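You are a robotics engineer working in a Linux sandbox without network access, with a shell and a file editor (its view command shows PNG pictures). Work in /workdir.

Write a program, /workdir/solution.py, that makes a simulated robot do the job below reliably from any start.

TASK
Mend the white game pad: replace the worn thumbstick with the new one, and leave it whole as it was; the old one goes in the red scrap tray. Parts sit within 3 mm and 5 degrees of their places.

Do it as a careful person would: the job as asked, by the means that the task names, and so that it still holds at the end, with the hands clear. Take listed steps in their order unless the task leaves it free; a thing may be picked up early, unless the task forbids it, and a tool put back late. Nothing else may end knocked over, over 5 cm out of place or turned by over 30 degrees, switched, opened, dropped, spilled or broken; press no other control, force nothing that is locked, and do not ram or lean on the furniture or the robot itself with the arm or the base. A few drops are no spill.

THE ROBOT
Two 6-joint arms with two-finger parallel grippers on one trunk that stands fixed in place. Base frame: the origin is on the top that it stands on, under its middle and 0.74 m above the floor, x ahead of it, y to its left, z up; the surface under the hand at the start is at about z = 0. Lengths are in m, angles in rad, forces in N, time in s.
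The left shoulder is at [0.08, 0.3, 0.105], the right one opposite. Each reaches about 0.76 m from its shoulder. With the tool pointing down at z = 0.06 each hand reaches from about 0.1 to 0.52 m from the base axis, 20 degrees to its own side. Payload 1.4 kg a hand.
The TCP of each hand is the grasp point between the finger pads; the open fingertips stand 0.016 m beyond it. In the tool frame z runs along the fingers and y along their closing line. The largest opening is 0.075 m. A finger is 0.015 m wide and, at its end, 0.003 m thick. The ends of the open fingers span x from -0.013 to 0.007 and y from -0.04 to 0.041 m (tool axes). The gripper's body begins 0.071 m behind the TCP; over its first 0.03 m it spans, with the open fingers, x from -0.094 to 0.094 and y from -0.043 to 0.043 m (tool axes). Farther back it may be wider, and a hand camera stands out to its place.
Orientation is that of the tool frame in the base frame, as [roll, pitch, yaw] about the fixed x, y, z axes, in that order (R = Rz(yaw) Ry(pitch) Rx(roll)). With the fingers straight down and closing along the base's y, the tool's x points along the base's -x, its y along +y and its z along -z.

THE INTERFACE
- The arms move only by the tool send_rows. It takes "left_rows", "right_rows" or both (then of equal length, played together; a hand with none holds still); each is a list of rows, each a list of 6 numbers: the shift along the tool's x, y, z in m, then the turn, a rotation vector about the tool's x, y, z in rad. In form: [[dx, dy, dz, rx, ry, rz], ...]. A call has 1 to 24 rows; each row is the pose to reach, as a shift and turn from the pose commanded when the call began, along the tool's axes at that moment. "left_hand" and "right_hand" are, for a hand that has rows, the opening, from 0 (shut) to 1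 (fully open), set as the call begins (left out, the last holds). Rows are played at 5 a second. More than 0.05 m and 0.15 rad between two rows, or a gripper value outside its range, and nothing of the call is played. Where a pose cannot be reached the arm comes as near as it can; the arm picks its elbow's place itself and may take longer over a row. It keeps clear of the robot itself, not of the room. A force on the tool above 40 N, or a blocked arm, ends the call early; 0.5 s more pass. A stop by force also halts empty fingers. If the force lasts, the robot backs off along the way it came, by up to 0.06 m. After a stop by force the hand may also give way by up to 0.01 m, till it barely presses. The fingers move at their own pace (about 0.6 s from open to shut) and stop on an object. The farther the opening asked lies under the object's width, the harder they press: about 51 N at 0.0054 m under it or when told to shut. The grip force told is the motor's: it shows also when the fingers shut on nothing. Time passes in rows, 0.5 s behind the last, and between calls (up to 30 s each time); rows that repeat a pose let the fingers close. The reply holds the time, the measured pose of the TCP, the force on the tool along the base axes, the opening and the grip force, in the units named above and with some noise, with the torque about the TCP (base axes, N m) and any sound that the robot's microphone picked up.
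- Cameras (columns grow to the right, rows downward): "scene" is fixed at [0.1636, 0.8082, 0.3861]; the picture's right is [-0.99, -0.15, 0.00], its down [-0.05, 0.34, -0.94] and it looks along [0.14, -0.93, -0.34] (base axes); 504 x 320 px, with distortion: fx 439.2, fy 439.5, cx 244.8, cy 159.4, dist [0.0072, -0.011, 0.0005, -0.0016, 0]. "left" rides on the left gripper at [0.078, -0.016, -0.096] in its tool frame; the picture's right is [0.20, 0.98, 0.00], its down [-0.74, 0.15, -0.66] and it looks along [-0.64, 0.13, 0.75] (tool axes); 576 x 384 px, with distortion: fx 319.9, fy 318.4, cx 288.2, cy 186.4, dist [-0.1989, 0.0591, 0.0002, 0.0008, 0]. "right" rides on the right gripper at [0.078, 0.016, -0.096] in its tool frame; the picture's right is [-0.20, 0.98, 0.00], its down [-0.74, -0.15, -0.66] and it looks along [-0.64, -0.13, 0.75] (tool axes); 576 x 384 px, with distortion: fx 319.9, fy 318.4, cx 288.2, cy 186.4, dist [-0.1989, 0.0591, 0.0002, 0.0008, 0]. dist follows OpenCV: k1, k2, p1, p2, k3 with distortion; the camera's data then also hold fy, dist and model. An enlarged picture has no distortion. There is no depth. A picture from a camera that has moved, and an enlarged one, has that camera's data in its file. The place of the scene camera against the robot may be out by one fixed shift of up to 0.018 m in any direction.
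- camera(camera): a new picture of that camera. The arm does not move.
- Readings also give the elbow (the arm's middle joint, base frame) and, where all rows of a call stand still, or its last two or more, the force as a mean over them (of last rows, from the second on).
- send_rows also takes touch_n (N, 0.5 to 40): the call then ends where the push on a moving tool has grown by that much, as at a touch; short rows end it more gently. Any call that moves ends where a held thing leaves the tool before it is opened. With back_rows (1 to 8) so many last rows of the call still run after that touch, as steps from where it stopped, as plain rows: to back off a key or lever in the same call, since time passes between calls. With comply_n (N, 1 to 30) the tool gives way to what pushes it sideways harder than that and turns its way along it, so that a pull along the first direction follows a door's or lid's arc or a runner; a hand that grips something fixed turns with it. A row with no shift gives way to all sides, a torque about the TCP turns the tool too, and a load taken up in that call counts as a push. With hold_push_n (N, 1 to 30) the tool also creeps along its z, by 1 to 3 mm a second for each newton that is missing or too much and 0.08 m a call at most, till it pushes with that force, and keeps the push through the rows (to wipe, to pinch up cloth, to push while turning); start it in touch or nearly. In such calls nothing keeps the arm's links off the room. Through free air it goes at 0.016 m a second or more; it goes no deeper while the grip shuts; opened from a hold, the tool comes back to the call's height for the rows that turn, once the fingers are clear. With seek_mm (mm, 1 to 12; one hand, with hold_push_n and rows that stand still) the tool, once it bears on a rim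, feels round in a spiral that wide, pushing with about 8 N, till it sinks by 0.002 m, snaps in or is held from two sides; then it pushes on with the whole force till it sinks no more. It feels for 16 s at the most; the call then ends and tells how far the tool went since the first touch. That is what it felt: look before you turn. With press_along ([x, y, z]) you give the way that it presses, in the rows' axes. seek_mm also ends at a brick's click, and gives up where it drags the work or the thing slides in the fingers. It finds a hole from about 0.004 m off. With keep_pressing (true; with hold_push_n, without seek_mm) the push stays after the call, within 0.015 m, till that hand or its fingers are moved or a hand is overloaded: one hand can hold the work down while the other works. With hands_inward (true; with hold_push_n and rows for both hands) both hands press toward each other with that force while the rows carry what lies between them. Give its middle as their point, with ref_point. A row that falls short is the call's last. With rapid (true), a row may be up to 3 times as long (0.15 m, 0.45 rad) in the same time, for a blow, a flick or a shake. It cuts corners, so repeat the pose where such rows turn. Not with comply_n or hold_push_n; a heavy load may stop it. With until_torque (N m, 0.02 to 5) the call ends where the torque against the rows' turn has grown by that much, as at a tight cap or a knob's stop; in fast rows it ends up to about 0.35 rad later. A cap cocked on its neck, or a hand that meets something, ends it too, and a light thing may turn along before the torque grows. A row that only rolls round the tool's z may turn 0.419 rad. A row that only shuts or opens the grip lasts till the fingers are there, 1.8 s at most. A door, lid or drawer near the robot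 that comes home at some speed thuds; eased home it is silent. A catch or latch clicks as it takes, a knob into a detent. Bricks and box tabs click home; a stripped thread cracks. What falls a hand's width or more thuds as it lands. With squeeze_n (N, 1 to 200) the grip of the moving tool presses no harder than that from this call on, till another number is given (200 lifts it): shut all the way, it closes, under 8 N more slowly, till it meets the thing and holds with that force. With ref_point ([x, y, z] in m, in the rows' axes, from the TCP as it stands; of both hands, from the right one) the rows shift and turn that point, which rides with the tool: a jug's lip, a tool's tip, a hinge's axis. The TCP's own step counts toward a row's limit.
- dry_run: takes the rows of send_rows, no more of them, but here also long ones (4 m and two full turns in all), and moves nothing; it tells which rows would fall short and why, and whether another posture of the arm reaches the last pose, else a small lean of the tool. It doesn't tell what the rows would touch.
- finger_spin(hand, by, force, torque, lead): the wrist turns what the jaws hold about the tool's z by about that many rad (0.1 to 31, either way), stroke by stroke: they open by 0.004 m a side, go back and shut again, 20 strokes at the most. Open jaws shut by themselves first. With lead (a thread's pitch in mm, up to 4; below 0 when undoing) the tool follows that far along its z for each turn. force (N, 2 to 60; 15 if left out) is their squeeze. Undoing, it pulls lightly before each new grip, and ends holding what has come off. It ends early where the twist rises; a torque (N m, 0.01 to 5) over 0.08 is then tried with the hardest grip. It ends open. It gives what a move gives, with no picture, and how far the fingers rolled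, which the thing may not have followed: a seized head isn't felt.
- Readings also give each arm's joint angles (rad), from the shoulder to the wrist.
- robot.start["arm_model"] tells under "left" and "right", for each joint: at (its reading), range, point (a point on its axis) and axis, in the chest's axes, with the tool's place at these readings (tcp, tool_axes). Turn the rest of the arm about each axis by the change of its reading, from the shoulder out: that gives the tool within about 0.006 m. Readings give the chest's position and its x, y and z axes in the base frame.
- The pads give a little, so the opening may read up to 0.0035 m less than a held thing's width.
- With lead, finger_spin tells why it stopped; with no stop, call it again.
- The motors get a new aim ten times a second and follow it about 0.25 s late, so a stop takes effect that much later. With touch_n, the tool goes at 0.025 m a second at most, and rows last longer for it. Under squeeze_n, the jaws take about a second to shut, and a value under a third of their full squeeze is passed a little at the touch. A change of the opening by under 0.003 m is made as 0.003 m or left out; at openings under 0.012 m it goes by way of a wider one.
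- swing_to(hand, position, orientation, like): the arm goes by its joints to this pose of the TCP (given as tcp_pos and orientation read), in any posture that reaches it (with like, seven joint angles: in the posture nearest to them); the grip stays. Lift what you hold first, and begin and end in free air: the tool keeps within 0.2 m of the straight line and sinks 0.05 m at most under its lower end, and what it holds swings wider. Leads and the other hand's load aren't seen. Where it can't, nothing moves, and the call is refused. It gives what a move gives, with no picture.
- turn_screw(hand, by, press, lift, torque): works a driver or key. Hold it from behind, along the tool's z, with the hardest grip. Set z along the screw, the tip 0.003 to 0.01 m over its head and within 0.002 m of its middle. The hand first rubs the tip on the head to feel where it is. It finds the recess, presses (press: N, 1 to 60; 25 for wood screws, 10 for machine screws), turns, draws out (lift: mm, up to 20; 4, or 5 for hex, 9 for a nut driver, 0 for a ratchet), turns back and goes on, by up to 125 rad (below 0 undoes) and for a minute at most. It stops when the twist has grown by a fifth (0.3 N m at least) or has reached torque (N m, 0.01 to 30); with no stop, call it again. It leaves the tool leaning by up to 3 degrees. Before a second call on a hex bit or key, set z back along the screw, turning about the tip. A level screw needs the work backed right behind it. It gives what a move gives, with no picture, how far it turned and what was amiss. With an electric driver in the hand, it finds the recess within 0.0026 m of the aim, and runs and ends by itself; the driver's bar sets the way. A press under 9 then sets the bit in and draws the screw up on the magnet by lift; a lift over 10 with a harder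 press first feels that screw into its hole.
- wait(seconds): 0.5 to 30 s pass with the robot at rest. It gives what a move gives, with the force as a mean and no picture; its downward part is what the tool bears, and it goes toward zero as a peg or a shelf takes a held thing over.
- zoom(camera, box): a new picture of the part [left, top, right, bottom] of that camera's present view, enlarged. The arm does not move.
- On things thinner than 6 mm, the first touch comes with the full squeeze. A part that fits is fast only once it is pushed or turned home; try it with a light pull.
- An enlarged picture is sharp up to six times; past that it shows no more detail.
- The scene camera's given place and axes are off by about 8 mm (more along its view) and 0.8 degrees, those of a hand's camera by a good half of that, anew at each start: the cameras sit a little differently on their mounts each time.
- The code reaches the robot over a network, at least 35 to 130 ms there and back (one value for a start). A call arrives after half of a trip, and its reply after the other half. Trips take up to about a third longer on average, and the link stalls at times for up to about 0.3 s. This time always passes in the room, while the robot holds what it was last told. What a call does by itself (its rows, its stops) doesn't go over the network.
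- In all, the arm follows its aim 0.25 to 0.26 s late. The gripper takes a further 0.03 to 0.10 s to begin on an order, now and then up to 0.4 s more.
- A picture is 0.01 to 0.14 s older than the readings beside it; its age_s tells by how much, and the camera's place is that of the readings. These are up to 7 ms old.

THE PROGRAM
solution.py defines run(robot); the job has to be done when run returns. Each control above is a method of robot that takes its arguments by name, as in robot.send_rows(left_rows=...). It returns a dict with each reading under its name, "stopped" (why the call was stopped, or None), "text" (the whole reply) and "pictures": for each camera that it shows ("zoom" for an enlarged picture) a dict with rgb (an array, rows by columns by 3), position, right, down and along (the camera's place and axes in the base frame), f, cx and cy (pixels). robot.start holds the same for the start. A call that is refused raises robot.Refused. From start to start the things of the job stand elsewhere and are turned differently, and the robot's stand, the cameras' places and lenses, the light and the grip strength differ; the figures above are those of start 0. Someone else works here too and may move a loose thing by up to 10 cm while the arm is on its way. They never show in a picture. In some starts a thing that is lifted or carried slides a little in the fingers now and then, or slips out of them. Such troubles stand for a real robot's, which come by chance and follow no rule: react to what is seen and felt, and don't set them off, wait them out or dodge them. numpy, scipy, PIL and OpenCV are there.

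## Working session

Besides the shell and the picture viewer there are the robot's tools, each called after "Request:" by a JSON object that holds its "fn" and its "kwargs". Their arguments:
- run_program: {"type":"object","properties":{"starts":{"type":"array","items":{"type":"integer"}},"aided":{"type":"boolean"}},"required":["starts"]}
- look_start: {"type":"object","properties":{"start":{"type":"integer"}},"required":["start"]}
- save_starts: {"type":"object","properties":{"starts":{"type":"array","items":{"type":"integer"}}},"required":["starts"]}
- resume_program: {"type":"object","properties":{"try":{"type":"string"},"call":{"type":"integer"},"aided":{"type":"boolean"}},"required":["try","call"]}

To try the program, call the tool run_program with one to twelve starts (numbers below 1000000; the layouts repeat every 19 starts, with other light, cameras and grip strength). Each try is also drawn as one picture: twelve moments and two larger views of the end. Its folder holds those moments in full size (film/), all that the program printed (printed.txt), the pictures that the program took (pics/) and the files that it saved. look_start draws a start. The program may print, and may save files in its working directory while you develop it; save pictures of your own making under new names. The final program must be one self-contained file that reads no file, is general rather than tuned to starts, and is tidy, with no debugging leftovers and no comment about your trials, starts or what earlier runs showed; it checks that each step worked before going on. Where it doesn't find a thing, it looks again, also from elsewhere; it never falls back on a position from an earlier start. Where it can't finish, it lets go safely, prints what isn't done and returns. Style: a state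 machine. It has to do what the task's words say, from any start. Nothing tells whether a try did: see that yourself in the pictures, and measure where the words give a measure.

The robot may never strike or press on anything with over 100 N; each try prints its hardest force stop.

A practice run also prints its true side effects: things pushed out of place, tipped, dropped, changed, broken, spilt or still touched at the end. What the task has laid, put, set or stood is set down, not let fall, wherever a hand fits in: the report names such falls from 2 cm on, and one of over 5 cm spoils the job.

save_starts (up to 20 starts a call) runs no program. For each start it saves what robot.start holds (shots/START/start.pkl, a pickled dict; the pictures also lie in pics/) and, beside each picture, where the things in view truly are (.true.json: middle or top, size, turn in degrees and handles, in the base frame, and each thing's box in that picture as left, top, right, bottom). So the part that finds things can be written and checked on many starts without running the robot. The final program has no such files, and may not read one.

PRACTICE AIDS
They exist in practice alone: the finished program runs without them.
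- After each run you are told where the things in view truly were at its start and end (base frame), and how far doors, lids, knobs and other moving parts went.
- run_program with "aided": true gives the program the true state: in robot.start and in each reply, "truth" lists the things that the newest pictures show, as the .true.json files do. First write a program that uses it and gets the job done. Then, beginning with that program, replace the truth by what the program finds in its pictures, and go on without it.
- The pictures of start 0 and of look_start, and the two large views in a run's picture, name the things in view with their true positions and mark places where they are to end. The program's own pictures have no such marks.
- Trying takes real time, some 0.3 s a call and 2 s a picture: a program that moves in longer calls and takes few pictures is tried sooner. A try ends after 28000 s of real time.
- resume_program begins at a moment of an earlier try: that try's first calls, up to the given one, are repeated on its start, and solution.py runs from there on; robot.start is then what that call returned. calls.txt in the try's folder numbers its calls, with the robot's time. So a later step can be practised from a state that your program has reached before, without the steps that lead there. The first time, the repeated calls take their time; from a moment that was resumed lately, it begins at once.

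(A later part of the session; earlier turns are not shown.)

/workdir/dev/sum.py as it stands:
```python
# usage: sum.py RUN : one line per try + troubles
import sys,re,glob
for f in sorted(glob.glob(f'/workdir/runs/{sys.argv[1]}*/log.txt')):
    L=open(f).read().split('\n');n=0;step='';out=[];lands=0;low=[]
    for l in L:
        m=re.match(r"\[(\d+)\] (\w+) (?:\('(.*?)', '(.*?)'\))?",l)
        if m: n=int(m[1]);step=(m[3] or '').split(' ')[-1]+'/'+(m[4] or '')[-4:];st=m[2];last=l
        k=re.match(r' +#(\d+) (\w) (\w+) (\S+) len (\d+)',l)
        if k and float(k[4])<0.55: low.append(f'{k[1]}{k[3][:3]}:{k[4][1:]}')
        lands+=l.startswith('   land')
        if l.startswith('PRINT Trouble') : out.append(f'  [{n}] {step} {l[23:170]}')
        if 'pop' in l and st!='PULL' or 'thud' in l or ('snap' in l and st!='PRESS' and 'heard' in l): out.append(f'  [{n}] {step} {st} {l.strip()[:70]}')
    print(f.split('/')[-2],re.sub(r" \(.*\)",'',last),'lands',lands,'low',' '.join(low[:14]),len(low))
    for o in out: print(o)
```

Request:
{"fn": "run_program", "kwargs": {"starts": [23,30,43,57,58,59,60,61,62,63,64,65]}}

```text
start 23: the program ran to its end; ended at 921 s after 573 calls; force stops 0; side effects: none; picture: runs/050_start23/film.png
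truly, at the start (base frame, m): game pad body middle [0.404, 0.133, 0.029], turned -43.0 degrees; thumbstick middle [0.275, -0.145, 0.027], turned -90.0 degrees; thumbstick middle [0.433, 0.127, 0.041], turned -43.0 degrees; stick bracket middle [0.417, 0.148, 0.029], turned -43.0 degrees; face plate middle [0.419, 0.15, 0.033], turned -43.0 degrees; direction cross middle [0.387, 0.191, 0.051], turned -43.0 degrees; button disc middle [0.463, 0.122, 0.052], turned -43.0 degrees; worn thumbstick middle [0.395, 0.162, 0.041], turned -43.0 degrees; red scrap tray top [0.355, -0.24, 0.01], turned -90.0 degrees; red scrap tray middle [0.355, -0.24, 0.019], turned -90.0 degrees; black video plug middle [0.399, 0.5, 0.006], turned 180.0 degrees; black video plug middle [0.361, 0.5, 0.006], turned -180.0 degrees; white usb plug middle [0.436, 0.5, 0.006], turned -180.0 degrees; yellow network plug middle [0.324, 0.498, 0.007], turned 180.0 degrees; white usb plug middle [0.474, 0.5, 0.006], turned 180.0 degrees; blue usb plug middle [0.511, 0.5, 0.006], turned -180.0 degrees
truly, at the end (base frame, m): game pad body middle [0.401, 0.128, 0.029], turned -44.0 degrees; thumbstick middle [0.393, 0.157, 0.041], turned -134.0 degrees; thumbstick middle [0.431, 0.121, 0.041], turned -44.0 degrees; stick bracket middle [0.415, 0.142, 0.029], turned -43.0 degrees; face plate middle [0.417, 0.144, 0.033], turned -44.0 degrees; direction cross middle [0.386, 0.186, 0.051], turned -43.0 degrees; button disc middle [0.46, 0.115, 0.052], turned -44.0 degrees; worn thumbstick middle [0.349, -0.236, 0.031], turned -93.0 degrees; red scrap tray top [0.355, -0.24, 0.01], turned -90.0 degrees; red scrap tray middle [0.355, -0.24, 0.019], turned -90.0 degrees; yellow network plug middle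 [0.324, 0.498, 0.007], turned 180.0 degrees; black video plug middle [0.361, 0.5, 0.006], turned -180.0 degrees; yellow network plug middle [0.286, 0.498, 0.007], turned -180.0 degrees; black video plug middle [0.399, 0.5, 0.006], turned 180.0 degrees; green audio plug middle [0.249, 0.498, 0.006], turned 180.0 degrees; white usb plug middle [0.436, 0.5, 0.006], turned -180.0 degrees
Done: new thumbstick aside
Done: game pad to the work place
Done: direction cross aside
Done: button disc aside
Done: face plate aside
Done: lock cap aside
Done: stick bracket aside
Done: sound thumbstick checked
Done: worn thumbstick into the tray
Done: new thumbstick onto its seat
Done: sound thumbstick checked
Done: stick bracket onto its seat
Done: sound thumbstick checked
Done: new thumbstick checked
Done: lock cap onto its seat
Done: face plate onto its seat
Done: direction cross onto its seat
Done: button disc onto its seat
Done: game pad back to its place
The game pad is mended.

start 30: the program ran to its end; ended at 916 s after 564 calls; force stops 0; side effects: none; picture: runs/050_start30/film.png
truly, at the start (base frame, m): game pad body middle [0.426, 0.082, 0.029], turned -94.0 degrees; thumbstick middle [0.334, -0.024, 0.027], turned -94.0 degrees; thumbstick middle [0.439, 0.054, 0.041], turned -94.0 degrees; stick bracket middle [0.446, 0.08, 0.029], turned -94.0 degrees; face plate middle [0.448, 0.08, 0.033], turned -94.0 degrees; direction cross middle [0.461, 0.13, 0.051], turned -94.0 degrees; button disc middle [0.453, 0.028, 0.052], turned -94.0 degrees; worn thumbstick middle [0.443, 0.106, 0.041], turned -94.0 degrees; red scrap tray top [0.355, -0.14, 0.01], turned -90.0 degrees; red scrap tray middle [0.355, -0.14, 0.019], turned -90.0 degrees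; beige work mat middle [0.355, 0.115, 0.003], turned -90.0 degrees; black video plug middle [0.399, 0.6, 0.006], turned 180.0 degrees; white usb plug middle [0.436, 0.6, 0.006], turned -180.0 degrees; game pad leaflet middle [0.665, 0.093, 0.133], turned -79.0 degrees; white usb plug middle [0.474, 0.6, 0.006], turned 180.0 degrees; blue usb plug middle [0.511, 0.6, 0.006], turned -180.0 degrees
truly, at the end (base frame, m): game pad body middle [0.428, 0.075, 0.029], turned -94.0 degrees; thumbstick middle [0.445, 0.1, 0.041], turned 176.0 degrees; thumbstick middle [0.442, 0.047, 0.041], turned -94.0 degrees; stick bracket middle [0.448, 0.073, 0.029], turned -93.0 degrees; face plate middle [0.45, 0.073, 0.033], turned -94.0 degrees; direction cross middle [0.463, 0.123, 0.051], turned -93.0 degrees; button disc middle [0.455, 0.022, 0.052], turned -94.0 degrees; worn thumbstick middle [0.355, -0.139, 0.031], turned 0.0 degrees; red scrap tray top [0.355, -0.14, 0.01], turned -90.0 degrees; red scrap tray middle [0.355, -0.14, 0.019], turned -90.0 degrees; beige work mat middle [0.355, 0.115, 0.003], turned -90.0 degrees; black video plug middle [0.361, 0.6, 0.006], turned -180.0 degrees; black video plug middle [0.399, 0.6, 0.006], turned 180.0 degrees; white usb plug middle [0.436, 0.6, 0.006], turned -180.0 degrees; white usb plug middle [0.474, 0.6, 0.006], turned 180.0 degrees; blue usb plug middle [0.511, 0.6, 0.006], turned -180.0 degrees
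Done: new thumbstick aside
Done: game pad to the work place
Done: direction cross aside
Done: button disc aside
Done: face plate aside
Done: lock cap aside
Done: stick bracket aside
Done: sound thumbstick checked
Done: worn thumbstick into the tray
Done: new thumbstick onto its seat
Done: sound thumbstick checked
Done: stick bracket onto its seat
Done: sound thumbstick checked
Done: new thumbstick checked
Done: lock cap onto its seat
Done: face plate onto its seat
Done: direction cross onto its seat
Done: button disc onto its seat
Done: game pad back to its place
The game pad is mended.

start 43: the program ran to its end; ended at 894 s after 540 calls; force stops 0; side effects: none; picture: runs/050_start43/film.png
truly, at the start (base frame, m): game pad body middle [0.387, 0.072, 0.029], turned -92.0 degrees; thumbstick middle [0.275, -0.045, 0.027], turned -90.0 degrees; thumbstick middle [0.402, 0.046, 0.041], turned -92.0 degrees; stick bracket middle [0.407, 0.072, 0.029], turned -92.0 degrees; face plate middle [0.41, 0.072, 0.033], turned -92.0 degrees; direction cross middle [0.42, 0.122, 0.051], turned -92.0 degrees; button disc middle [0.417, 0.02, 0.052], turned -92.0 degrees; worn thumbstick middle [0.403, 0.098, 0.041], turned -92.0 degrees; red scrap tray middle [0.355, -0.14, 0.019], turned -90.0 degrees; beige work mat middle [0.355, 0.115, 0.003], turned -90.0 degrees; game pad leaflet middle [0.683, 0.144, 0.133], turned -87.0 degrees; white usb plug middle [0.436, 0.6, 0.006], turned -180.0 degrees; white usb plug middle [0.474, 0.6, 0.006], turned 180.0 degrees; blue usb plug middle [0.511, 0.6, 0.006], turned -180.0 degrees; blue usb plug middle [0.549, 0.6, 0.006], turned 180.0 degrees; white usb lead middle [0.455, 0.721, 0.003]
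truly, at the end (base frame, m): game pad body middle [0.383, 0.075, 0.029], turned -91.0 degrees; thumbstick middle [0.399, 0.1, 0.041], turned 179.0 degrees; thumbstick middle [0.398, 0.048, 0.041], turned -91.0 degrees; stick bracket middle [0.403, 0.074, 0.029], turned -91.0 degrees; face plate middle [0.406, 0.074, 0.033], turned -91.0 degrees; direction cross middle [0.416, 0.125, 0.052], turned -91.0 degrees; button disc middle [0.414, 0.023, 0.052], turned -92.0 degrees; worn thumbstick middle [0.361, -0.139, 0.031], turned 0.0 degrees; red scrap tray top [0.355, -0.139, 0.01], turned -90.0 degrees; red scrap tray middle [0.355, -0.139, 0.019], turned -90.0 degrees; beige work mat middle [0.356, 0.116, 0.003], turned -90.0 degrees; white usb plug middle [0.436, 0.6, 0.006], turned -180.0 degrees; white usb plug middle [0.474, 0.6, 0.006], turned 180.0 degrees; blue usb plug middle [0.511, 0.6, 0.006], turned -180.0 degrees; blue usb plug middle [0.549, 0.6, 0.006], turned 180.0 degrees; game pad leaflet middle [0.683, 0.144, 0.133], turned -87.0 degrees
Done: new thumbstick aside
Done: game pad to the work place
Done: direction cross aside
Done: button disc aside
Done: face plate aside
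Done: lock cap aside
Done: stick bracket aside
Done: sound thumbstick checked
Done: worn thumbstick into the tray
Done: new thumbstick onto its seat
Done: sound thumbstick checked
Done: stick bracket onto its seat
Done: sound thumbstick checked
Done: new thumbstick checked
Done: lock cap onto its seat
Done: face plate onto its seat
Done: direction cross onto its seat
Done: button disc onto its seat
Done: game pad back to its place
The game pad is mended.

start 57: the program ran to its end; ended at 336 s after 180 calls; force stops 0; side effects: none; picture: runs/050_start57/film.png
truly, at the start (base frame, m): game pad body middle [0.262, 0.23, 0.029], turned -82.0 degrees; thumbstick middle [0.281, 0.206, 0.041], turned -82.0 degrees; face plate middle [0.285, 0.233, 0.033], turned -82.0 degrees; direction cross middle [0.287, 0.285, 0.051], turned -82.0 degrees; button disc middle [0.301, 0.184, 0.052], turned -82.0 degrees; worn thumbstick middle [0.274, 0.258, 0.041], turned -82.0 degrees; red scrap tray middle [0.305, -0.14, 0.019], turned -90.0 degrees; beige work mat middle [0.305, 0.115, 0.003], turned -90.0 degrees; game pad leaflet middle [0.589, 0.149, 0.133], turned -93.0 degrees; white usb plug middle [0.386, 0.6, 0.006], turned -180.0 degrees; white usb plug middle [0.424, 0.6, 0.006], turned 180.0 degrees; black video plug middle [0.349, 0.6, 0.006], turned 180.0 degrees; blue usb plug middle [0.461, 0.6, 0.006], turned -180.0 degrees; blue usb plug middle [0.499, 0.6, 0.006], turned 180.0 degrees
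truly, at the end (base frame, m): game pad body middle [0.245, 0.205, 0.029], turned -20.0 degrees; thumbstick middle [0.225, -0.045, 0.027], turned -90.0 degrees; thumbstick middle [0.274, 0.211, 0.041], turned -20.0 degrees; stick bracket middle [0.251, 0.224, 0.029], turned -21.0 degrees; face plate middle [0.252, 0.226, 0.033], turned -20.0 degrees; direction cross middle [0.179, 0.253, 0.011], turned 26.0 degrees; button disc middle [0.303, 0.217, 0.052], turned -30.0 degrees; worn thumbstick middle [0.225, 0.229, 0.041], turned -20.0 degrees; red scrap tray top [0.305, -0.14, 0.01], turned -90.0 degrees; red scrap tray middle [0.305, -0.14, 0.019], turned -90.0 degrees; beige work mat middle [0.305, 0.115, 0.003], turned -90.0 degrees; black video plug middle [0.349, 0.6, 0.006], turned 180.0 degrees; white usb plug middle [0.386, 0.6, 0.006], turned -180.0 degrees; white usb plug middle [0.424, 0.6, 0.006], turned 180.0 degrees; game pad leaflet middle [0.589, 0.149, 0.133], turned -93.0 degrees; blue usb plug middle [0.461, 0.6, 0.006], turned -180.0 degrees
Done: new thumbstick aside
Done: game pad to the work place
Done: direction cross aside
Trouble in state 'lift': the button disc has not come clear of the pad
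Trouble in state 'pull': the button disc does not come off
Trouble in state 'lift': the button disc has not come clear of the pad
Trouble in state 'pull': the button disc does not come off
Trouble in state 'lift': the button disc has not come clear of the pad
Trouble in state 'carry': the button disc is not in the fingers as it should be
Not done: button disc aside
Not done: face plate aside
Not done: lock cap aside
Not done: stick bracket aside
Not done: sound thumbstick checked
Not done: worn thumbstick into the tray
Not done: new thumbstick onto its seat
Not done: sound thumbstick checked
Not done: stick bracket onto its seat
Not done: sound thumbstick checked
Not done: new thumbstick checked
Not done: lock cap onto its seat
Not done: face plate onto its seat
Not done: direction cross onto its seat
Not done: button disc onto its seat
Not done: game pad back to its place

start 58: the program ran to its end; ended at 873 s after 540 calls; force stops 0; side effects: none; picture: runs/050_start58/film.png
truly, at the start (base frame, m): game pad body middle [0.312, 0.154, 0.029], turned -68.0 degrees; thumbstick middle [0.275, -0.145, 0.027], turned -90.0 degrees; thumbstick middle [0.336, 0.136, 0.041], turned -68.0 degrees; face plate middle [0.333, 0.162, 0.033], turned -68.0 degrees; direction cross middle [0.322, 0.213, 0.051], turned -68.0 degrees; button disc middle [0.36, 0.119, 0.052], turned -68.0 degrees; worn thumbstick middle [0.317, 0.184, 0.041], turned -68.0 degrees; red scrap tray top [0.355, -0.24, 0.01], turned -90.0 degrees; red scrap tray middle [0.355, -0.24, 0.019], turned -90.0 degrees; black video plug middle [0.399, 0.5, 0.006], turned 180.0 degrees; black video plug middle [0.361, 0.5, 0.006], turned -180.0 degrees; white usb plug middle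 [0.436, 0.5, 0.006], turned -180.0 degrees; yellow network plug middle [0.324, 0.498, 0.007], turned 180.0 degrees; white usb plug middle [0.474, 0.5, 0.006], turned 180.0 degrees; blue usb plug middle [0.511, 0.5, 0.006], turned -180.0 degrees; blue usb plug middle [0.549, 0.5, 0.006], turned 180.0 degrees
truly, at the end (base frame, m): game pad body middle [0.308, 0.156, 0.029], turned -71.0 degrees; thumbstick middle [0.314, 0.186, 0.041], turned -161.0 degrees; thumbstick middle [0.331, 0.136, 0.041], turned -71.0 degrees; stick bracket middle [0.327, 0.163, 0.029], turned -71.0 degrees; face plate middle [0.33, 0.163, 0.033], turned -71.0 degrees; direction cross middle [0.321, 0.214, 0.051], turned -70.0 degrees; button disc middle [0.355, 0.118, 0.052], turned -71.0 degrees; worn thumbstick middle [0.355, -0.244, 0.031], turned 0.0 degrees; red scrap tray top [0.355, -0.24, 0.01], turned -90.0 degrees; red scrap tray middle [0.355, -0.24, 0.019], turned -90.0 degrees; yellow network plug middle [0.324, 0.498, 0.007], turned 180.0 degrees; black video plug middle [0.361, 0.5, 0.006], turned -180.0 degrees; yellow network plug middle [0.286, 0.498, 0.007], turned -180.0 degrees; black video plug middle [0.399, 0.5, 0.006], turned 180.0 degrees; white usb plug middle [0.436, 0.5, 0.006], turned -180.0 degrees; white usb plug middle [0.474, 0.5, 0.006], turned 180.0 degrees
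Done: new thumbstick aside
Done: game pad to the work place
Done: direction cross aside
Done: button disc aside
Done: face plate aside
Done: lock cap aside
Done: stick bracket aside
Done: sound thumbstick checked
Done: worn thumbstick into the tray
Done: new thumbstick onto its seat
Done: sound thumbstick checked
Done: stick bracket onto its seat
Done: sound thumbstick checked
Done: new thumbstick checked
Done: lock cap onto its seat
Done: face plate onto its seat
Done: direction cross onto its seat
Done: button disc onto its seat
Done: game pad back to its place
The game pad is mended.

start 59: the program ran to its end; ended at 865 s after 534 calls; force stops 0; side effects: none; picture: runs/050_start59/film.png
truly, at the start (base frame, m): game pad body middle [0.354, 0.169, 0.029], turned -81.0 degrees; thumbstick middle [0.373, 0.146, 0.041], turned -81.0 degrees; stick bracket middle [0.374, 0.172, 0.029], turned -81.0 degrees; face plate middle [0.376, 0.172, 0.033], turned -81.0 degrees; direction cross middle [0.377, 0.224, 0.051], turned -81.0 degrees; button disc middle [0.393, 0.123, 0.052], turned -81.0 degrees; worn thumbstick middle [0.365, 0.197, 0.041], turned -81.0 degrees; red scrap tray middle [0.305, -0.19, 0.019], turned -90.0 degrees; beige work mat middle [0.305, 0.065, 0.003], turned -90.0 degrees; white usb plug middle [0.386, 0.55, 0.006], turned -180.0 degrees; white usb plug middle [0.424, 0.55, 0.006], turned 180.0 degrees; black video plug middle [0.349, 0.55, 0.006], turned 180.0 degrees; blue usb plug middle [0.461, 0.55, 0.006], turned -180.0 degrees; blue usb plug middle [0.499, 0.55, 0.006], turned 180.0 degrees; game pad leaflet middle [0.619, -0.033, 0.133], turned -83.0 degrees; white usb lead middle [0.405, 0.671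, 0.003]
truly, at the end (base frame, m): game pad body middle [0.35, 0.168, 0.029], turned -83.0 degrees; thumbstick middle [0.362, 0.196, 0.041], turned -173.0 degrees; thumbstick middle [0.369, 0.144, 0.041], turned -83.0 degrees; stick bracket middle [0.369, 0.17, 0.029], turned -83.0 degrees; face plate middle [0.372, 0.171, 0.033], turned -83.0 degrees; direction cross middle [0.375, 0.223, 0.051], turned -82.0 degrees; button disc middle [0.387, 0.122, 0.052], turned -84.0 degrees; worn thumbstick middle [0.304, -0.191, 0.031], turned 0.0 degrees; red scrap tray top [0.305, -0.19, 0.01], turned -90.0 degrees; red scrap tray middle [0.305, -0.19, 0.019], turned -90.0 degrees; black video plug middle [0.349, 0.55, 0.006], turned 180.0 degrees; white usb plug middle [0.386, 0.55, 0.006], turned -180.0 degrees; white usb plug middle [0.424, 0.55, 0.006], turned 180.0 degrees; blue usb plug middle [0.461, 0.55, 0.006], turned -180.0 degrees; beige work mat middle [0.305, 0.065, 0.003], turned -90.0 degrees; blue usb plug middle [0.499, 0.55, 0.006], turned 180.0 degrees
Done: new thumbstick aside
Done: game pad to the work place
Done: direction cross aside
Done: button disc aside
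Done: face plate aside
Done: lock cap aside
Done: stick bracket aside
Done: sound thumbstick checked
Done: worn thumbstick into the tray
Done: new thumbstick onto its seat
Done: sound thumbstick checked
Done: stick bracket onto its seat
Done: sound thumbstick checked
Done: new thumbstick checked
Done: lock cap onto its seat
Done: face plate onto its seat
Done: direction cross onto its seat
Done: button disc onto its seat
Done: game pad back to its place
The game pad is mended.

start 60: the program ran to its end; ended at 862 s after 548 calls; force stops 0; side effects: none; picture: runs/050_start60/film.png
truly, at the start (base frame, m): game pad body middle [0.301, 0.108, 0.029], turned -103.0 degrees; thumbstick middle [0.311, 0.079, 0.041], turned -103.0 degrees; stick bracket middle [0.321, 0.103, 0.029], turned -103.0 degrees; face plate middle [0.323, 0.103, 0.033], turned -103.0 degrees; direction cross middle [0.343, 0.15, 0.051], turned -103.0 degrees; button disc middle [0.321, 0.051, 0.052], turned -103.0 degrees; worn thumbstick middle [0.322, 0.13, 0.041], turned -103.0 degrees; red scrap tray top [0.355, -0.24, 0.01], turned -90.0 degrees; red scrap tray middle [0.355, -0.24, 0.019], turned -90.0 degrees; black video plug middle [0.399, 0.5, 0.006], turned 180.0 degrees; black video plug middle [0.361, 0.5, 0.006], turned -180.0 degrees; white usb plug middle [0.436, 0.5, 0.006], turned -180.0 degrees; yellow network plug middle [0.324, 0.498, 0.007], turned 180.0 degrees; white usb plug middle [0.474, 0.5, 0.006], turned 180.0 degrees; blue usb plug middle [0.511, 0.5, 0.006], turned -180.0 degrees; blue usb plug middle [0.549, 0.5, 0.006], turned 180.0 degrees
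truly, at the end (base frame, m): game pad body middle [0.301, 0.108, 0.029], turned -102.0 degrees; thumbstick middle [0.322, 0.13, 0.041], turned 168.0 degrees; thumbstick middle [0.311, 0.079, 0.041], turned -102.0 degrees; stick bracket middle [0.321, 0.103, 0.029], turned -101.0 degrees; face plate middle [0.323, 0.103, 0.033], turned -102.0 degrees; direction cross middle [0.342, 0.151, 0.051], turned -101.0 degrees; button disc middle [0.322, 0.052, 0.052], turned -102.0 degrees; worn thumbstick middle [0.361, -0.242, 0.031], turned 1.0 degrees; red scrap tray top [0.355, -0.24, 0.01], turned -90.0 degrees; red scrap tray middle [0.355, -0.24, 0.019], turned -90.0 degrees; yellow network plug middle [0.324, 0.498, 0.007], turned 180.0 degrees; black video plug middle [0.361, 0.5, 0.006], turned -180.0 degrees; black video plug middle [0.399, 0.5, 0.006], turned 180.0 degrees; white usb plug middle [0.436, 0.5, 0.006], turned -180.0 degrees; white usb plug middle [0.474, 0.5, 0.006], turned 180.0 degrees; blue usb plug middle [0.511, 0.5, 0.006], turned -180.0 degrees
Done: new thumbstick aside
Done: game pad to the work place
Done: direction cross aside
Done: button disc aside
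Done: face plate aside
Done: lock cap aside
Done: stick bracket aside
Done: sound thumbstick checked
Done: worn thumbstick into the tray
Done: new thumbstick onto its seat
Done: sound thumbstick checked
Done: stick bracket onto its seat
Done: sound thumbstick checked
Done: new thumbstick checked
Done: lock cap onto its seat
Done: face plate onto its seat
Done: direction cross onto its seat
Done: button disc onto its seat
Done: game pad back to its place
The game pad is mended.

start 61: the program ran to its end; ended at 410 s after 232 calls; force stops 0; side effects: gamepad body is still touched; picture: runs/050_start61/film.png
truly, at the start (base frame, m): game pad body middle [0.404, 0.133, 0.029], turned -43.0 degrees; thumbstick middle [0.275, -0.145, 0.027], turned -90.0 degrees; thumbstick middle [0.433, 0.127, 0.041], turned -43.0 degrees; stick bracket middle [0.417, 0.148, 0.029], turned -43.0 degrees; face plate middle [0.419, 0.15, 0.033], turned -43.0 degrees; direction cross middle [0.387, 0.191, 0.051], turned -43.0 degrees; button disc middle [0.463, 0.122, 0.052], turned -43.0 degrees; worn thumbstick middle [0.395, 0.162, 0.041], turned -43.0 degrees; red scrap tray top [0.355, -0.24, 0.01], turned -90.0 degrees; red scrap tray middle [0.355, -0.24, 0.019], turned -90.0 degrees; black video plug middle [0.399, 0.5, 0.006], turned 180.0 degrees; black video plug middle [0.361, 0.5, 0.006], turned -180.0 degrees; white usb plug middle [0.436, 0.5, 0.006], turned -180.0 degrees; yellow network plug middle [0.324, 0.498, 0.007], turned 180.0 degrees; white usb plug middle [0.474, 0.5, 0.006], turned 180.0 degrees; blue usb plug middle [0.511, 0.5, 0.006], turned -180.0 degrees
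truly, at the end (base frame, m): game pad body middle [0.32, 0.063, 0.029], turned -36.0 degrees; thumbstick middle [0.275, -0.144, 0.027], turned -90.0 degrees; thumbstick middle [0.35, 0.06, 0.041], turned -36.0 degrees; stick bracket middle [0.332, 0.079, 0.029], turned -36.0 degrees; lock cap middle [0.338, 0.088, 0.038], turned -36.0 degrees; face plate middle [0.373, 0.192, 0.019], turned -37.0 degrees; direction cross middle [0.261, 0.194, 0.011], turned -35.0 degrees; button disc middle [0.283, 0.249, 0.011], turned -36.0 degrees; worn thumbstick middle [0.309, 0.091, 0.041], turned -36.0 degrees; red scrap tray top [0.355, -0.24, 0.01], turned -90.0 degrees; beige work mat middle [0.355, 0.015, 0.003], turned -90.0 degrees; red scrap tray middle [0.355, -0.24, 0.019], turned -90.0 degrees; game pad leaflet middle [0.659, -0.053, 0.133], turned -85.0 degrees; yellow network plug middle [0.324, 0.498, 0.007], turned 180.0 degrees; black video plug middle [0.361, 0.5, 0.006], turned -180.0 degrees; yellow network plug middle [0.286, 0.498, 0.007], turned -180.0 degrees
Done: new thumbstick aside
Done: game pad to the work place
Done: direction cross aside
Done: button disc aside
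Done: face plate aside
Trouble in state 'pull': the lock cap does not come off
Trouble in state 'grasp': the left arm was stopped: left hand out of reach, approached as far as the arm can: row 5 (row 5: the arm would meet the other arm; short by 0.012 m and 0.0 rad)
Trouble in state 'recover': the right arm was stopped: right hand out of reach, approached as far as the arm can: row 1 (row 1: the arm would meet the other arm; short by 0.033 m and 0.122 rad)
Trouble in state 'grasp': the left arm was stopped: left hand out of reach, approached as far as the arm can: row 5 (row 5: the arm would meet the other arm; short by 0.014 m and 0.0 rad)
Trouble in state 'recover': the right arm was stopped: right hand out of reach, approached as far as the arm can: row 1 (row 1: the arm would meet the other arm; short by 0.034 m and 0.122 rad)
Trouble in state 'grasp': the left arm was stopped: left hand out of reach, approached as far as the arm can: row 4 (row 4: the arm would meet the other arm; short by 0.004 m and 0.0 rad)
While giving up: the right arm was stopped: right hand out of reach, approached as far as the arm can: row 1 (row 1: the arm would meet the other arm; short by 0.036 m and 0.122 rad)
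While giving up: the right arm was stopped: right hand out of reach, approached as far as the arm can: row 2 (row 2: the arm would meet the other arm; short by 0.014 m and 0.0 rad)
While giving up: the left arm was stopped: left hand out of reach, approached as far as the arm can: row 1 (row 1: the arm would meet the other arm; short by 0.009 m and 0.017 rad)
Not done: lock cap aside
Not done: stick bracket aside
Not done: sound thumbstick checked
Not done: worn thumbstick into the tray
Not done: new thumbstick onto its seat
Not done: sound thumbstick checked
Not done: stick bracket onto its seat
Not done: sound thumbstick checked
Not done: new thumbstick checked
Not done: lock cap onto its seat
Not done: face plate onto its seat
Not done: direction cross onto its seat
Not done: button disc onto its seat
Not done: game pad back to its place

start 62: the program ran to its end; ended at 869 s after 527 calls; force stops 0; side effects: none; picture: runs/050_start62/film.png
truly, at the start (base frame, m): game pad body middle [0.387, 0.072, 0.029], turned -92.0 degrees; thumbstick middle [0.275, -0.045, 0.027], turned -90.0 degrees; thumbstick middle [0.402, 0.046, 0.041], turned -92.0 degrees; stick bracket middle [0.407, 0.072, 0.029], turned -92.0 degrees; face plate middle [0.41, 0.072, 0.033], turned -92.0 degrees; direction cross middle [0.42, 0.122, 0.051], turned -92.0 degrees; button disc middle [0.417, 0.02, 0.052], turned -92.0 degrees; worn thumbstick middle [0.403, 0.098, 0.041], turned -92.0 degrees; red scrap tray top [0.355, -0.14, 0.01], turned -90.0 degrees; red scrap tray middle [0.355, -0.14, 0.019], turned -90.0 degrees; beige work mat middle [0.355, 0.115, 0.003], turned -90.0 degrees; game pad leaflet middle [0.683, 0.144, 0.133], turned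 -87.0 degrees; black video plug middle [0.399, 0.6, 0.006], turned 180.0 degrees; white usb plug middle [0.436, 0.6, 0.006], turned -180.0 degrees; black video plug middle [0.361, 0.6, 0.006], turned -180.0 degrees; yellow network plug middle [0.324, 0.598, 0.007], turned 180.0 degrees
truly, at the end (base frame, m): game pad body middle [0.383, 0.071, 0.029], turned -91.0 degrees; thumbstick middle [0.399, 0.096, 0.041], turned 179.0 degrees; thumbstick middle [0.398, 0.045, 0.041], turned -91.0 degrees; stick bracket middle [0.403, 0.07, 0.029], turned -92.0 degrees; face plate middle [0.405, 0.07, 0.033], turned -91.0 degrees; direction cross middle [0.416, 0.121, 0.051], turned -91.0 degrees; button disc middle [0.413, 0.019, 0.052], turned -92.0 degrees; worn thumbstick middle [0.36, -0.14, 0.031], turned 0.0 degrees; red scrap tray top [0.355, -0.14, 0.01], turned -90.0 degrees; red scrap tray middle [0.355, -0.14, 0.019], turned -90.0 degrees; beige work mat middle [0.355, 0.115, 0.003], turned -90.0 degrees; yellow network plug middle [0.286, 0.598, 0.007], turned -180.0 degrees; white usb plug middle [0.436, 0.6, 0.006], turned -180.0 degrees; white usb plug middle [0.474, 0.6, 0.006], turned 180.0 degrees; blue usb plug middle [0.511, 0.6, 0.006], turned -180.0 degrees; blue usb plug middle [0.549, 0.6, 0.006], turned 180.0 degrees
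Done: new thumbstick aside
Done: game pad to the work place
Done: direction cross aside
Done: button disc aside
Done: face plate aside
Done: lock cap aside
Done: stick bracket aside
Done: sound thumbstick checked
Done: worn thumbstick into the tray
Done: new thumbstick onto its seat
Done: sound thumbstick checked
Done: stick bracket onto its seat
Done: sound thumbstick checked
Done: new thumbstick checked
Done: lock cap onto its seat
Done: face plate onto its seat
Done: direction cross onto its seat
Done: button disc onto its seat
Done: game pad back to its place
The game pad is mended.

start 63: the program ran to its end; ended at 829 s after 520 calls; force stops 0; side effects: none; picture: runs/050_start63/film.png
truly, at the start (base frame, m): game pad body middle [0.256, 0.154, 0.029], turned -94.0 degrees; thumbstick middle [0.27, 0.127, 0.041], turned -94.0 degrees; face plate middle [0.279, 0.152, 0.033], turned -94.0 degrees; direction cross middle [0.291, 0.203, 0.051], turned -94.0 degrees; button disc middle [0.285, 0.101, 0.052], turned -94.0 degrees; worn thumbstick middle [0.274, 0.179, 0.041], turned -94.0 degrees; red scrap tray middle [0.305, -0.19, 0.019], turned -90.0 degrees; game pad leaflet middle [0.592, 0.118, 0.133], turned -93.0 degrees; beige work mat middle [0.305, 0.065, 0.003], turned -90.0 degrees; white usb plug middle [0.386, 0.55, 0.006], turned -180.0 degrees; white usb plug middle [0.424, 0.55, 0.006], turned 180.0 degrees; black video plug middle [0.349, 0.55, 0.006], turned 180.0 degrees; blue usb plug middle [0.461, 0.55, 0.006], turned -180.0 degrees; black video plug middle [0.311, 0.55, 0.006], turned -180.0 degrees; blue usb plug middle [0.499, 0.55, 0.006], turned 180.0 degrees; yellow network plug middle [0.274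, 0.548, 0.007], turned 180.0 degrees
truly, at the end (base frame, m): game pad body middle [0.251, 0.155, 0.029], turned -94.0 degrees; thumbstick middle [0.268, 0.18, 0.041], turned 176.0 degrees; thumbstick middle [0.265, 0.128, 0.041], turned -94.0 degrees; stick bracket middle [0.27, 0.153, 0.029], turned -93.0 degrees; face plate middle [0.273, 0.154, 0.033], turned -94.0 degrees; direction cross middle [0.286, 0.204, 0.051], turned -93.0 degrees; button disc middle [0.279, 0.102, 0.052], turned -94.0 degrees; worn thumbstick middle [0.306, -0.191, 0.031], turned 2.0 degrees; red scrap tray top [0.305, -0.19, 0.01], turned -90.0 degrees; red scrap tray middle [0.305, -0.19, 0.019], turned -90.0 degrees; black video plug middle [0.311, 0.55, 0.006], turned -180.0 degrees; black video plug middle [0.349, 0.55, 0.006], turned 180.0 degrees; yellow network plug middle [0.274, 0.548, 0.007], turned 180.0 degrees; white usb plug middle [0.386, 0.55, 0.006], turned -180.0 degrees; yellow network plug middle [0.236, 0.548, 0.007], turned -180.0 degrees; white usb plug middle [0.424, 0.55, 0.006], turned 180.0 degrees
Done: new thumbstick aside
Done: game pad to the work place
Done: direction cross aside
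Done: button disc aside
Done: face plate aside
Done: lock cap aside
Done: stick bracket aside
Done: sound thumbstick checked
Done: worn thumbstick into the tray
Done: new thumbstick onto its seat
Done: sound thumbstick checked
Done: stick bracket onto its seat
Done: sound thumbstick checked
Done: new thumbstick checked
Done: lock cap onto its seat
Done: face plate onto its seat
Done: direction cross onto its seat
Done: button disc onto its seat
Done: game pad back to its place
The game pad is mended.

start 64: the program ran to its end; ended at 884 s after 556 calls; force stops 0; side effects: none; picture: runs/050_start64/film.png
truly, at the start (base frame, m): game pad body middle [0.312, 0.186, 0.029], turned -42.0 degrees; thumbstick middle [0.225, -0.095, 0.027], turned -90.0 degrees; thumbstick middle [0.342, 0.18, 0.041], turned -42.0 degrees; face plate middle [0.327, 0.203, 0.033], turned -42.0 degrees; direction cross middle [0.295, 0.243, 0.051], turned -42.0 degrees; button disc middle [0.371, 0.175, 0.052], turned -42.0 degrees; worn thumbstick middle [0.303, 0.215, 0.041], turned -42.0 degrees; red scrap tray middle [0.305, -0.19, 0.019], turned -90.0 degrees; beige work mat middle [0.305, 0.065, 0.003], turned -90.0 degrees; white usb plug middle [0.386, 0.55, 0.006], turned -180.0 degrees; white usb plug middle [0.424, 0.55, 0.006], turned 180.0 degrees; black video plug middle [0.349, 0.55, 0.006], turned 180.0 degrees; blue usb plug middle [0.461, 0.55, 0.006], turned -180.0 degrees; black video plug middle [0.311, 0.55, 0.006], turned -180.0 degrees; blue usb plug middle [0.499, 0.55, 0.006], turned 180.0 degrees; game pad leaflet middle [0.606, 0.052, 0.133], turned -95.0 degrees
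truly, at the end (base frame, m): game pad body middle [0.306, 0.185, 0.029], turned -42.0 degrees; thumbstick middle [0.298, 0.214, 0.041], turned -132.0 degrees; thumbstick middle [0.336, 0.179, 0.041], turned -42.0 degrees; stick bracket middle [0.319, 0.2, 0.029], turned -42.0 degrees; face plate middle [0.322, 0.202, 0.033], turned -42.0 degrees; direction cross middle [0.29, 0.242, 0.051], turned -41.0 degrees; button disc middle [0.365, 0.174, 0.052], turned -42.0 degrees; worn thumbstick middle [0.302, -0.191, 0.031], turned -91.0 degrees; red scrap tray top [0.305, -0.19, 0.01], turned -90.0 degrees; red scrap tray middle [0.305, -0.19, 0.019], turned -90.0 degrees; black video plug middle [0.311, 0.55, 0.006], turned -180.0 degrees; black video plug middle [0.349, 0.55, 0.006], turned 180.0 degrees; white usb plug middle [0.386, 0.55, 0.006], turned -180.0 degrees; white usb plug middle [0.424, 0.55, 0.006], turned 180.0 degrees; blue usb plug middle [0.461, 0.55, 0.006], turned -180.0 degrees; beige work mat middle [0.305, 0.065, 0.003], turned -90.0 degrees
Done: new thumbstick aside
Done: game pad to the work place
Done: direction cross aside
Done: button disc aside
Done: face plate aside
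Done: lock cap aside
Done: stick bracket aside
Done: sound thumbstick checked
Done: worn thumbstick into the tray
Done: new thumbstick onto its seat
Done: sound thumbstick checked
Done: stick bracket onto its seat
Done: sound thumbstick checked
Done: new thumbstick checked
Done: lock cap onto its seat
Done: face plate onto its seat
Done: direction cross onto its seat
Done: button disc onto its seat
Done: game pad back to its place
The game pad is mended.

start 65: the program ran to its end; ended at 921 s after 582 calls; force stops 0; side effects: none; picture: runs/050_start65/film.png
truly, at the start (base frame, m): game pad body middle [0.313, 0.152, 0.029], turned -109.0 degrees; thumbstick middle [0.275, -0.145, 0.027], turned -90.0 degrees; thumbstick middle [0.32, 0.123, 0.041], turned -109.0 degrees; face plate middle [0.335, 0.145, 0.033], turned -109.0 degrees; direction cross middle [0.36, 0.19, 0.051], turned -109.0 degrees; button disc middle [0.327, 0.094, 0.052], turned -109.0 degrees; worn thumbstick middle [0.336, 0.172, 0.041], turned -109.0 degrees; red scrap tray top [0.355, -0.24, 0.01], turned -90.0 degrees; red scrap tray middle [0.355, -0.24, 0.019], turned -90.0 degrees; black video plug middle [0.399, 0.5, 0.006], turned 180.0 degrees; black video plug middle [0.361, 0.5, 0.006], turned -180.0 degrees; white usb plug middle [0.436, 0.5, 0.006], turned -180.0 degrees; yellow network plug middle [0.324, 0.498, 0.007], turned 180.0 degrees; white usb plug middle [0.474, 0.5, 0.006], turned 180.0 degrees; blue usb plug middle [0.511, 0.5, 0.006], turned -180.0 degrees; blue usb plug middle [0.549, 0.5, 0.006], turned 180.0 degrees
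truly, at the end (base frame, m): game pad body middle [0.312, 0.149, 0.029], turned -110.0 degrees; thumbstick middle [0.335, 0.169, 0.041], turned 160.0 degrees; thumbstick middle [0.317, 0.12, 0.041], turned -109.0 degrees; stick bracket middle [0.33, 0.142, 0.029], turned -109.0 degrees; face plate middle [0.333, 0.142, 0.033], turned -110.0 degrees; direction cross middle [0.359, 0.187, 0.051], turned -109.0 degrees; button disc middle [0.324, 0.091, 0.052], turned -110.0 degrees; worn thumbstick middle [0.354, -0.24, 0.031], turned -1.0 degrees; red scrap tray top [0.355, -0.239, 0.01], turned -90.0 degrees; red scrap tray middle [0.355, -0.239, 0.019], turned -90.0 degrees; yellow network plug middle [0.324, 0.498, 0.007], turned 180.0 degrees; black video plug middle [0.361, 0.5, 0.006], turned -180.0 degrees; black video plug middle [0.399, 0.5, 0.006], turned 180.0 degrees; white usb plug middle [0.436, 0.5, 0.006], turned -180.0 degrees; white usb plug middle [0.474, 0.5, 0.006], turned 180.0 degrees; blue usb plug middle [0.511, 0.5, 0.006], turned -180.0 degrees
Done: new thumbstick aside
Done: game pad to the work place
Done: direction cross aside
Done: button disc aside
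Done: face plate aside
Done: lock cap aside
Done: stick bracket aside
Done: sound thumbstick checked
Done: worn thumbstick into the tray
Done: new thumbstick onto its seat
Done: sound thumbstick checked
Done: stick bracket onto its seat
Done: sound thumbstick checked
Done: new thumbstick checked
Done: lock cap onto its seat
Done: face plate onto its seat
Done: direction cross onto its seat
Done: button disc onto its seat
Done: game pad back to its place
The game pad is mended.
```

```bash
cd /workdir && python3 dev/sum.py 050 | cut -c1-190; python3 dev/lg.py 050_start57 0 125 -v | cut -c1-130
```

```text
050_start23 [571] FINISH  t=915 real=1287 lands 86 low 481cro:.50 1
  [526] disc/seat FIT call 542 send_rows ['heard: snap'] None
050_start30 [562] FINISH  t=909 real=1284 lands 73 low 9pad:.17 10pad:.13 11pad:.12 16pad:.13 17pad:.17 382cap:.01 382cap:.02 382cap:.00 8
050_start43 [538] FINISH  t=887 real=1195 lands 75 low 369cap:.00 369cap:.00 369cap:.00 3
  [370] cap/seat RELEASE call 373 send_rows ['heard: snap'] None
  [507] disc/seat PRESS call 515 send_rows ['heard: pop'] None
050_start57 [172] GIVE_UP t=317 real=596 lands 12 low 172dis:.54 172dis:.33 172dis:.31 3
  [73] disc/side GRASP call 81 send_rows ['heard: pop'] None
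  [82] disc/side LIFT call 85 send_rows ['heard: snap'] None
  [82] disc/side 'lift': the button disc has not come clear of the pad
  [113] disc/side 'pull': the button disc does not come off
  [123] disc/side 'lift': the button disc has not come clear of the pad
  [151] disc/side 'pull': the button disc does not come off
  [161] disc/side 'lift': the button disc has not come clear of the pad
  [167] disc/side 'carry': the button disc is not in the fingers as it should be
050_start58 [538] FINISH  t=867 real=1201 lands 82 low 242thu:.14 358cap:.02 358cap:.00 358cap:.00 4
  [498] disc/seat FIT call 507 send_rows ['heard: snap'] None
050_start59 [532] FINISH  t=859 real=1216 lands 84 low 356cap:.00 356cap:.07 356cap:.00 433cro:.54 4
  [357] cap/seat RELEASE call 360 send_rows ['heard: snap'] None
  [487] disc/seat FIT call 502 send_rows ['heard: snap'] None
050_start60 [545] FINISH  t=854 real=1162 lands 74 low 359cap:.00 359cap:.00 359cap:.00 3
050_start61 [221] GIVE_UP t=398 real=708 lands 16 low 157cap:.52 157cap:.50 157cap:.00 3
  [153] cap/side 'pull': the lock cap does not come off
  [177] cap/side 'grasp': the left arm was stopped: left hand out of reach, approached as far as the arm can: row 5 (row 5: the arm would meet the other arm; short 
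  [178] cap/side 'recover': the right arm was stopped: right hand out of reach, approached as far as the arm can: row 1 (row 1: the arm would meet the other arm; sh
  [199] cap/side 'grasp': the left arm was stopped: left hand out of reach, approached as far as the arm can: row 5 (row 5: the arm would meet the other arm; short 
  [200] cap/side 'recover': the right arm was stopped: right hand out of reach, approached as far as the arm can: row 1 (row 1: the arm would meet the other arm; sh
  [220] cap/side 'grasp': the left arm was stopped: left hand out of reach, approached as far as the arm can: row 4 (row 4: the arm would meet the other arm; short 
050_start62 [525] FINISH  t=862 real=1158 lands 70 low 354cap:.00 354cap:.00 354cap:.00 3
  [489] disc/seat FIT call 496 send_rows ['heard: snap'] None
050_start63 [518] FINISH  t=821 real=1182 lands 63 low  0
050_start64 [554] FINISH  t=878 real=1194 lands 81 low 371cap:.00 371cap:.00 371cap:.00 3
050_start65 [579] FINISH  t=912 real=1251 lands 94 low  0
050_start57
[0] SURVEY t=0
calib #2 left 0.81 [-1.5 2.3 -5.1 0.1 -0. -0.1]
calib #4 right 0.77 [0.2 2.2 4.6 -0.1 -0. 0.1]
#8 l pad 0.67 len 80 d [-3.8 0.9 -7.1 1. -3.8 -1.8]
#12 r tray 0.72 len 82 d [-0.4 1.3 -0.9 -1.2 0.1 1.]
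#15 r thumbstick 0.78 len 77 d [0.8 1.6 -1.1 -2.5 -0.8 13.4]
[15] PLAN ('new thumbstick', 'aside') t=58 real=243
[15] NEXT t=58
PRINT Done: new thumbstick aside
[15] PLAN ('game pad', 'to the work place') t=58 real=243
way left [277. 227. 0. -82. 0.] -> [320. 70. 0. -35. 0.] True
[15] FIND t=58
#18 l pad 0.76 len 86 d [0.5 2.2 7.5 -0.5 0.2 -0.]
[19] GRASP t=70
land [1.9 -1.6 2.4 0.4 0.6 -0.1] lead [-10. 22. 16. -23. -20. -17.]
#21 l pad 0.73 len 80 d [-0.6 -0.8 -1.6 0.3 -0.3 -0.]
grip (0, 45) w 57.6
[23] CARRY t=78
INHAND pad 0.69 [0.1 0.1 -0.1 -0.1 0. 0.1]
[26] SET_DOWN t=83
from z 23.3
dip 8 z 16.7 [-7.7 4.5 -2.9]
from z 16.7
dip 8 z 15.9 [-6.7 4.7 1.3]
strain left 0 [0.1 0.3 -0.5 -0. 0.1 -0.] [-0.4 0.9 -0.8]
grip (91.0,) w 74.6
#35 l pad 0.76 len 87 d [0.7 0.3 -5.7 -0.4 -0.1 0.1]
[35] NEXT t=96
PRINT Done: game pad to the work place
[35] PLAN ('direction cross', 'aside') t=96 real=281
way left [282. 109. 40. -35. 0.] -> [255. 185. 0. -35. 0.] True
[35] STEADY t=96
#41 r pad 0.61 len 77 d [0.8 24.7 10. 1.2 0.4 -1.8]
#43 r pad 0.63 len 60 d [-2.1 1.9 3.2 0.5 0.1 0.1]
land [-0.2 2.4 1.2 -0.4 -0.1 0.1] lead [-9. 23. 19. -25. -17. -17.]
#45 r pad 0.57 len 60 d [-0.9 -0. -0.2 -0.1 0. 0.]
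from z 51.6
dip 4.5 z 51.4 [-1.5 0.6 4.3]
strain right -10 [-0.9 1.3 2.1 0.1 -0.4 0.4] [-3.4 -3.7 11.5]
[47] FIND t=122
#49 l pad 0.74 len 65 d [3.5 -13.1 2. 0.3 -0.1 1.2]
[49] GRASP t=126
land [0. -0.2 0.3 0. 0. -0.1] lead [-10. 22. 16. -23. -20. -18.]
#51 l pad 0.72 len 69 d [0.9 -0.3 0.1 0.1 -0.3 0.1]
grip (0, 45) w 22.1
[53] PULL t=135
strain right -10 [-0.7 -1. 1.6 0.4 -0.1 0.] [-3.2 -3.5 10.4]
call 55 send_rows ['heard: pop'] None
strain left 6 [-0.9 -0.9 -7.7 0. -1.4 0.2] [0.6 -1.3 -1.8]
[55] LIFT t=138
INHAND cross 0.57 [0.2 0. -0.4 -0.3 0.7 -0.7]
#57 l pad 0.72 len 45 d [0.2 0.6 0.3 0. -0. 0.1]
MEASURE [1.4 -0. 7.2 -0.6 -0.8 -0.7]
INHAND cross 0.63 [0.2 0.1 -0.3 -0.5 -0.5 -0.2]
#60 l pad 0.71 len 47 d [-0.7 -0.2 -0. 0.1 0. -0.1]
MEASURE [0.5 -1.4 14.3 -0.9 -0.5 -0.3]
[60] CARRY t=140
INHAND cross 0.70 [0.2 -0. -0.2 -0.4 -0.5 -0.1]
[63] SET_DOWN t=144
from z 24.3
dip 8 z 19.6 [-2.8 2.4 8.5]
strain left 0 [0.1 0.2 -0.8 -0.1 0.1 -0.] [-0.7 0. 2.7]
grip (52.0,) w 52.1
#70 l cross 0.64 len 100 d [0. 0.4 0.8 -0.4 -0.4 0.4]
[70] NEXT t=154
PRINT Done: direction cross aside
[70] PLAN ('button disc', 'aside') t=154 real=353
way left [369. 51. 40. -35. 0.] -> [275. 245. 0. -35. 0.] True
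[70] STEADY t=154
[70] FIND t=154
#73 l pad 0.79 len 51 d [-4.5 -1.9 -6.4 -0.2 0.6 -0.1]
[73] GRASP t=160
land [0.7 -0.4 1.5 0. 0.1 0.3] lead [-10. 22. 13. -21. -20. -16.]
#75 l pad 0.72 len 58 d [1.8 -0.2 -0.2 -0.1 -0. -0.]
land [0.7 -0.1 -2.2 0. -0.2 -0.1] lead [-10. 25. 12. -22. -19. -17.]
#77 l pad 0.75 len 57 d [-0.3 -0.2 -0.3 -0. 0. 0.]
land [0.3 0.6 -0.7 -0. 0.1 0.1] lead [-10. 25. 14. -25. -20. -16.]
#79 l pad 0.73 len 57 d [0.1 0.2 -0. -0. -0. -0.1]
call 81 send_rows ['heard: pop'] None
grip (0, 45) w 22.6
[81] PULL t=175
strain right -10 [-0.5 -0.7 1.4 0.4 -0. -0.] [-2.4 -4.7 11.]
[82] LIFT t=177
INHAND disc 0.59 [0.2 0.1 -0.4 0.4 -1. -0.2]
#84 l pad 0.73 len 45 d [-0.1 1. 0.1 0. 0. 0.3]
MEASURE [0.2 -0.3 -0.4 0.2 -0.9 -0.3]
call 85 send_rows ['heard: snap'] None
go left [-0.5 1.3 -10.7]
INHAND disc 0.68 [0.4 0. 0. 0.1 -3.9 0.3]
#89 l pad 0.69 len 45 d [-1.3 0.8 3.9 -0.1 -0.3 0.1]
MEASURE [0.3 -0.2 0.6 0.3 -2.2 0.1]
PRINT Trouble in state 'lift': the button disc has not come clear of the pad
[89] RECOVER t=182
strain right 0 [1.9 -9. -0.3 2.1 0.6 -0.] [0.9 -0.4 0.]
[91] UNLOAD t=187
grip (38.0,) w 37.4
[94] LOCATE t=191
[94] PLAN ('button disc', 'aside') t=191 real=413
way left [365. 55. 40. -35. 0.] -> [275. 245. 0. -35. 0.] True
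[94] STEADY t=191
#99 r pad 0.64 len 74 d [10.4 17.7 4.9 0.6 0.2 -1.8]
#101 r pad 0.65 len 48 d [-2.8 1.1 1.3 0.2 -0.1 0.5]
land [-0.7 2.9 1.4 -0.5 -0. 0.] lead [-10. 21. 18. -25. -18. -17.]
#103 r pad 0.63 len 52 d [-0.5 0. 0.3 0.1 0. -0.]
from z 43.8
dip 3.7 z 43.5 [-1.3 -0.8 4.5]
strain right -10 [-1.3 0.1 2.4 0.2 -0.3 0.2] [-3.8 -3.9 10.1]
[105] FIND t=212
#107 l pad 0.80 len 53 d [3.1 -10.9 -4.2 0.3 0. 0.]
[107] GRASP t=216
land [0.3 0.1 2.2 -0.2 0.4 -0.2] lead [-10. 22. 17. -25. -20. -17.]
#109 l pad 0.76 len 57 d [1.4 -0.7 0.1 0.1 -0. 0.]
land [0.6 -0.2 -0.9 -0. -0. 0.2] lead [-10. 23. 16. -25. -20. -16.]
#111 l pad 0.79 len 56 d [-0.3 -0. -0.1 0. -0. -0.]
grip (0, 45) w 22.6
[113] PULL t=228
strain right -10 [-0.3 -1.4 3.9 0.5 -0.2 -0.] [-1.4 -2.5 7.6]
strain left 6 [-0.2 -0.3 -1.3 -0. -0.2 -0.] [4.6 -4.4 -1.2]
strain left 9 [-0.3 -0.3 -1.9 -0. -0.3 -0.] [7.1 -5.8 -3.4]
strain left 12 [0.3 -0.4 -2.9 0. -0.3 -0.] [5.7 -5.6 -4.4]
strain left 15 [0.4 -0.7 -3.6 0. -0.3 -0.] [0.7 -1.7 -10.2]
INHAND disc 0.59 [0.3 0. -0.7 0. -0.5 0.8]
#120 l pad 0.76 len 45 d [-0.2 0.3 3.2 0.1 -0.3 -0.3]
MEASURE [0. 0.1 -0.4 -0.2 -0.3 1.2]
strain left 0 [-0.7 -1. 3.4 0.1 0.1 0.] [2.3 -2.8 0.]
PRINT Trouble in state 'pull': the button disc does not come off
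[121] RECOVER t=238
strain right 0 [2.4 -1.8 1.8 0.4 0.4 -0.3] [1. 0.4 -0.9]
[123] UNLOAD t=242
unload to [275. 245. 0. -34.8 0.] lift
[123] LIFT t=242
INHAND disc 0.61 [-0.1 0. 0. 0.3 0.1 0.2]
#125 l pad 0.80 len 45 d [0.6 -0.3 -2.6 -0. 0.2 0.2]
MEASURE [0.4 -0. -1.3 0.1 -0.5 1.]
INHAND disc 0.64 [0.4 -0. 0.2 -0.3 -4.6 0.5]
```

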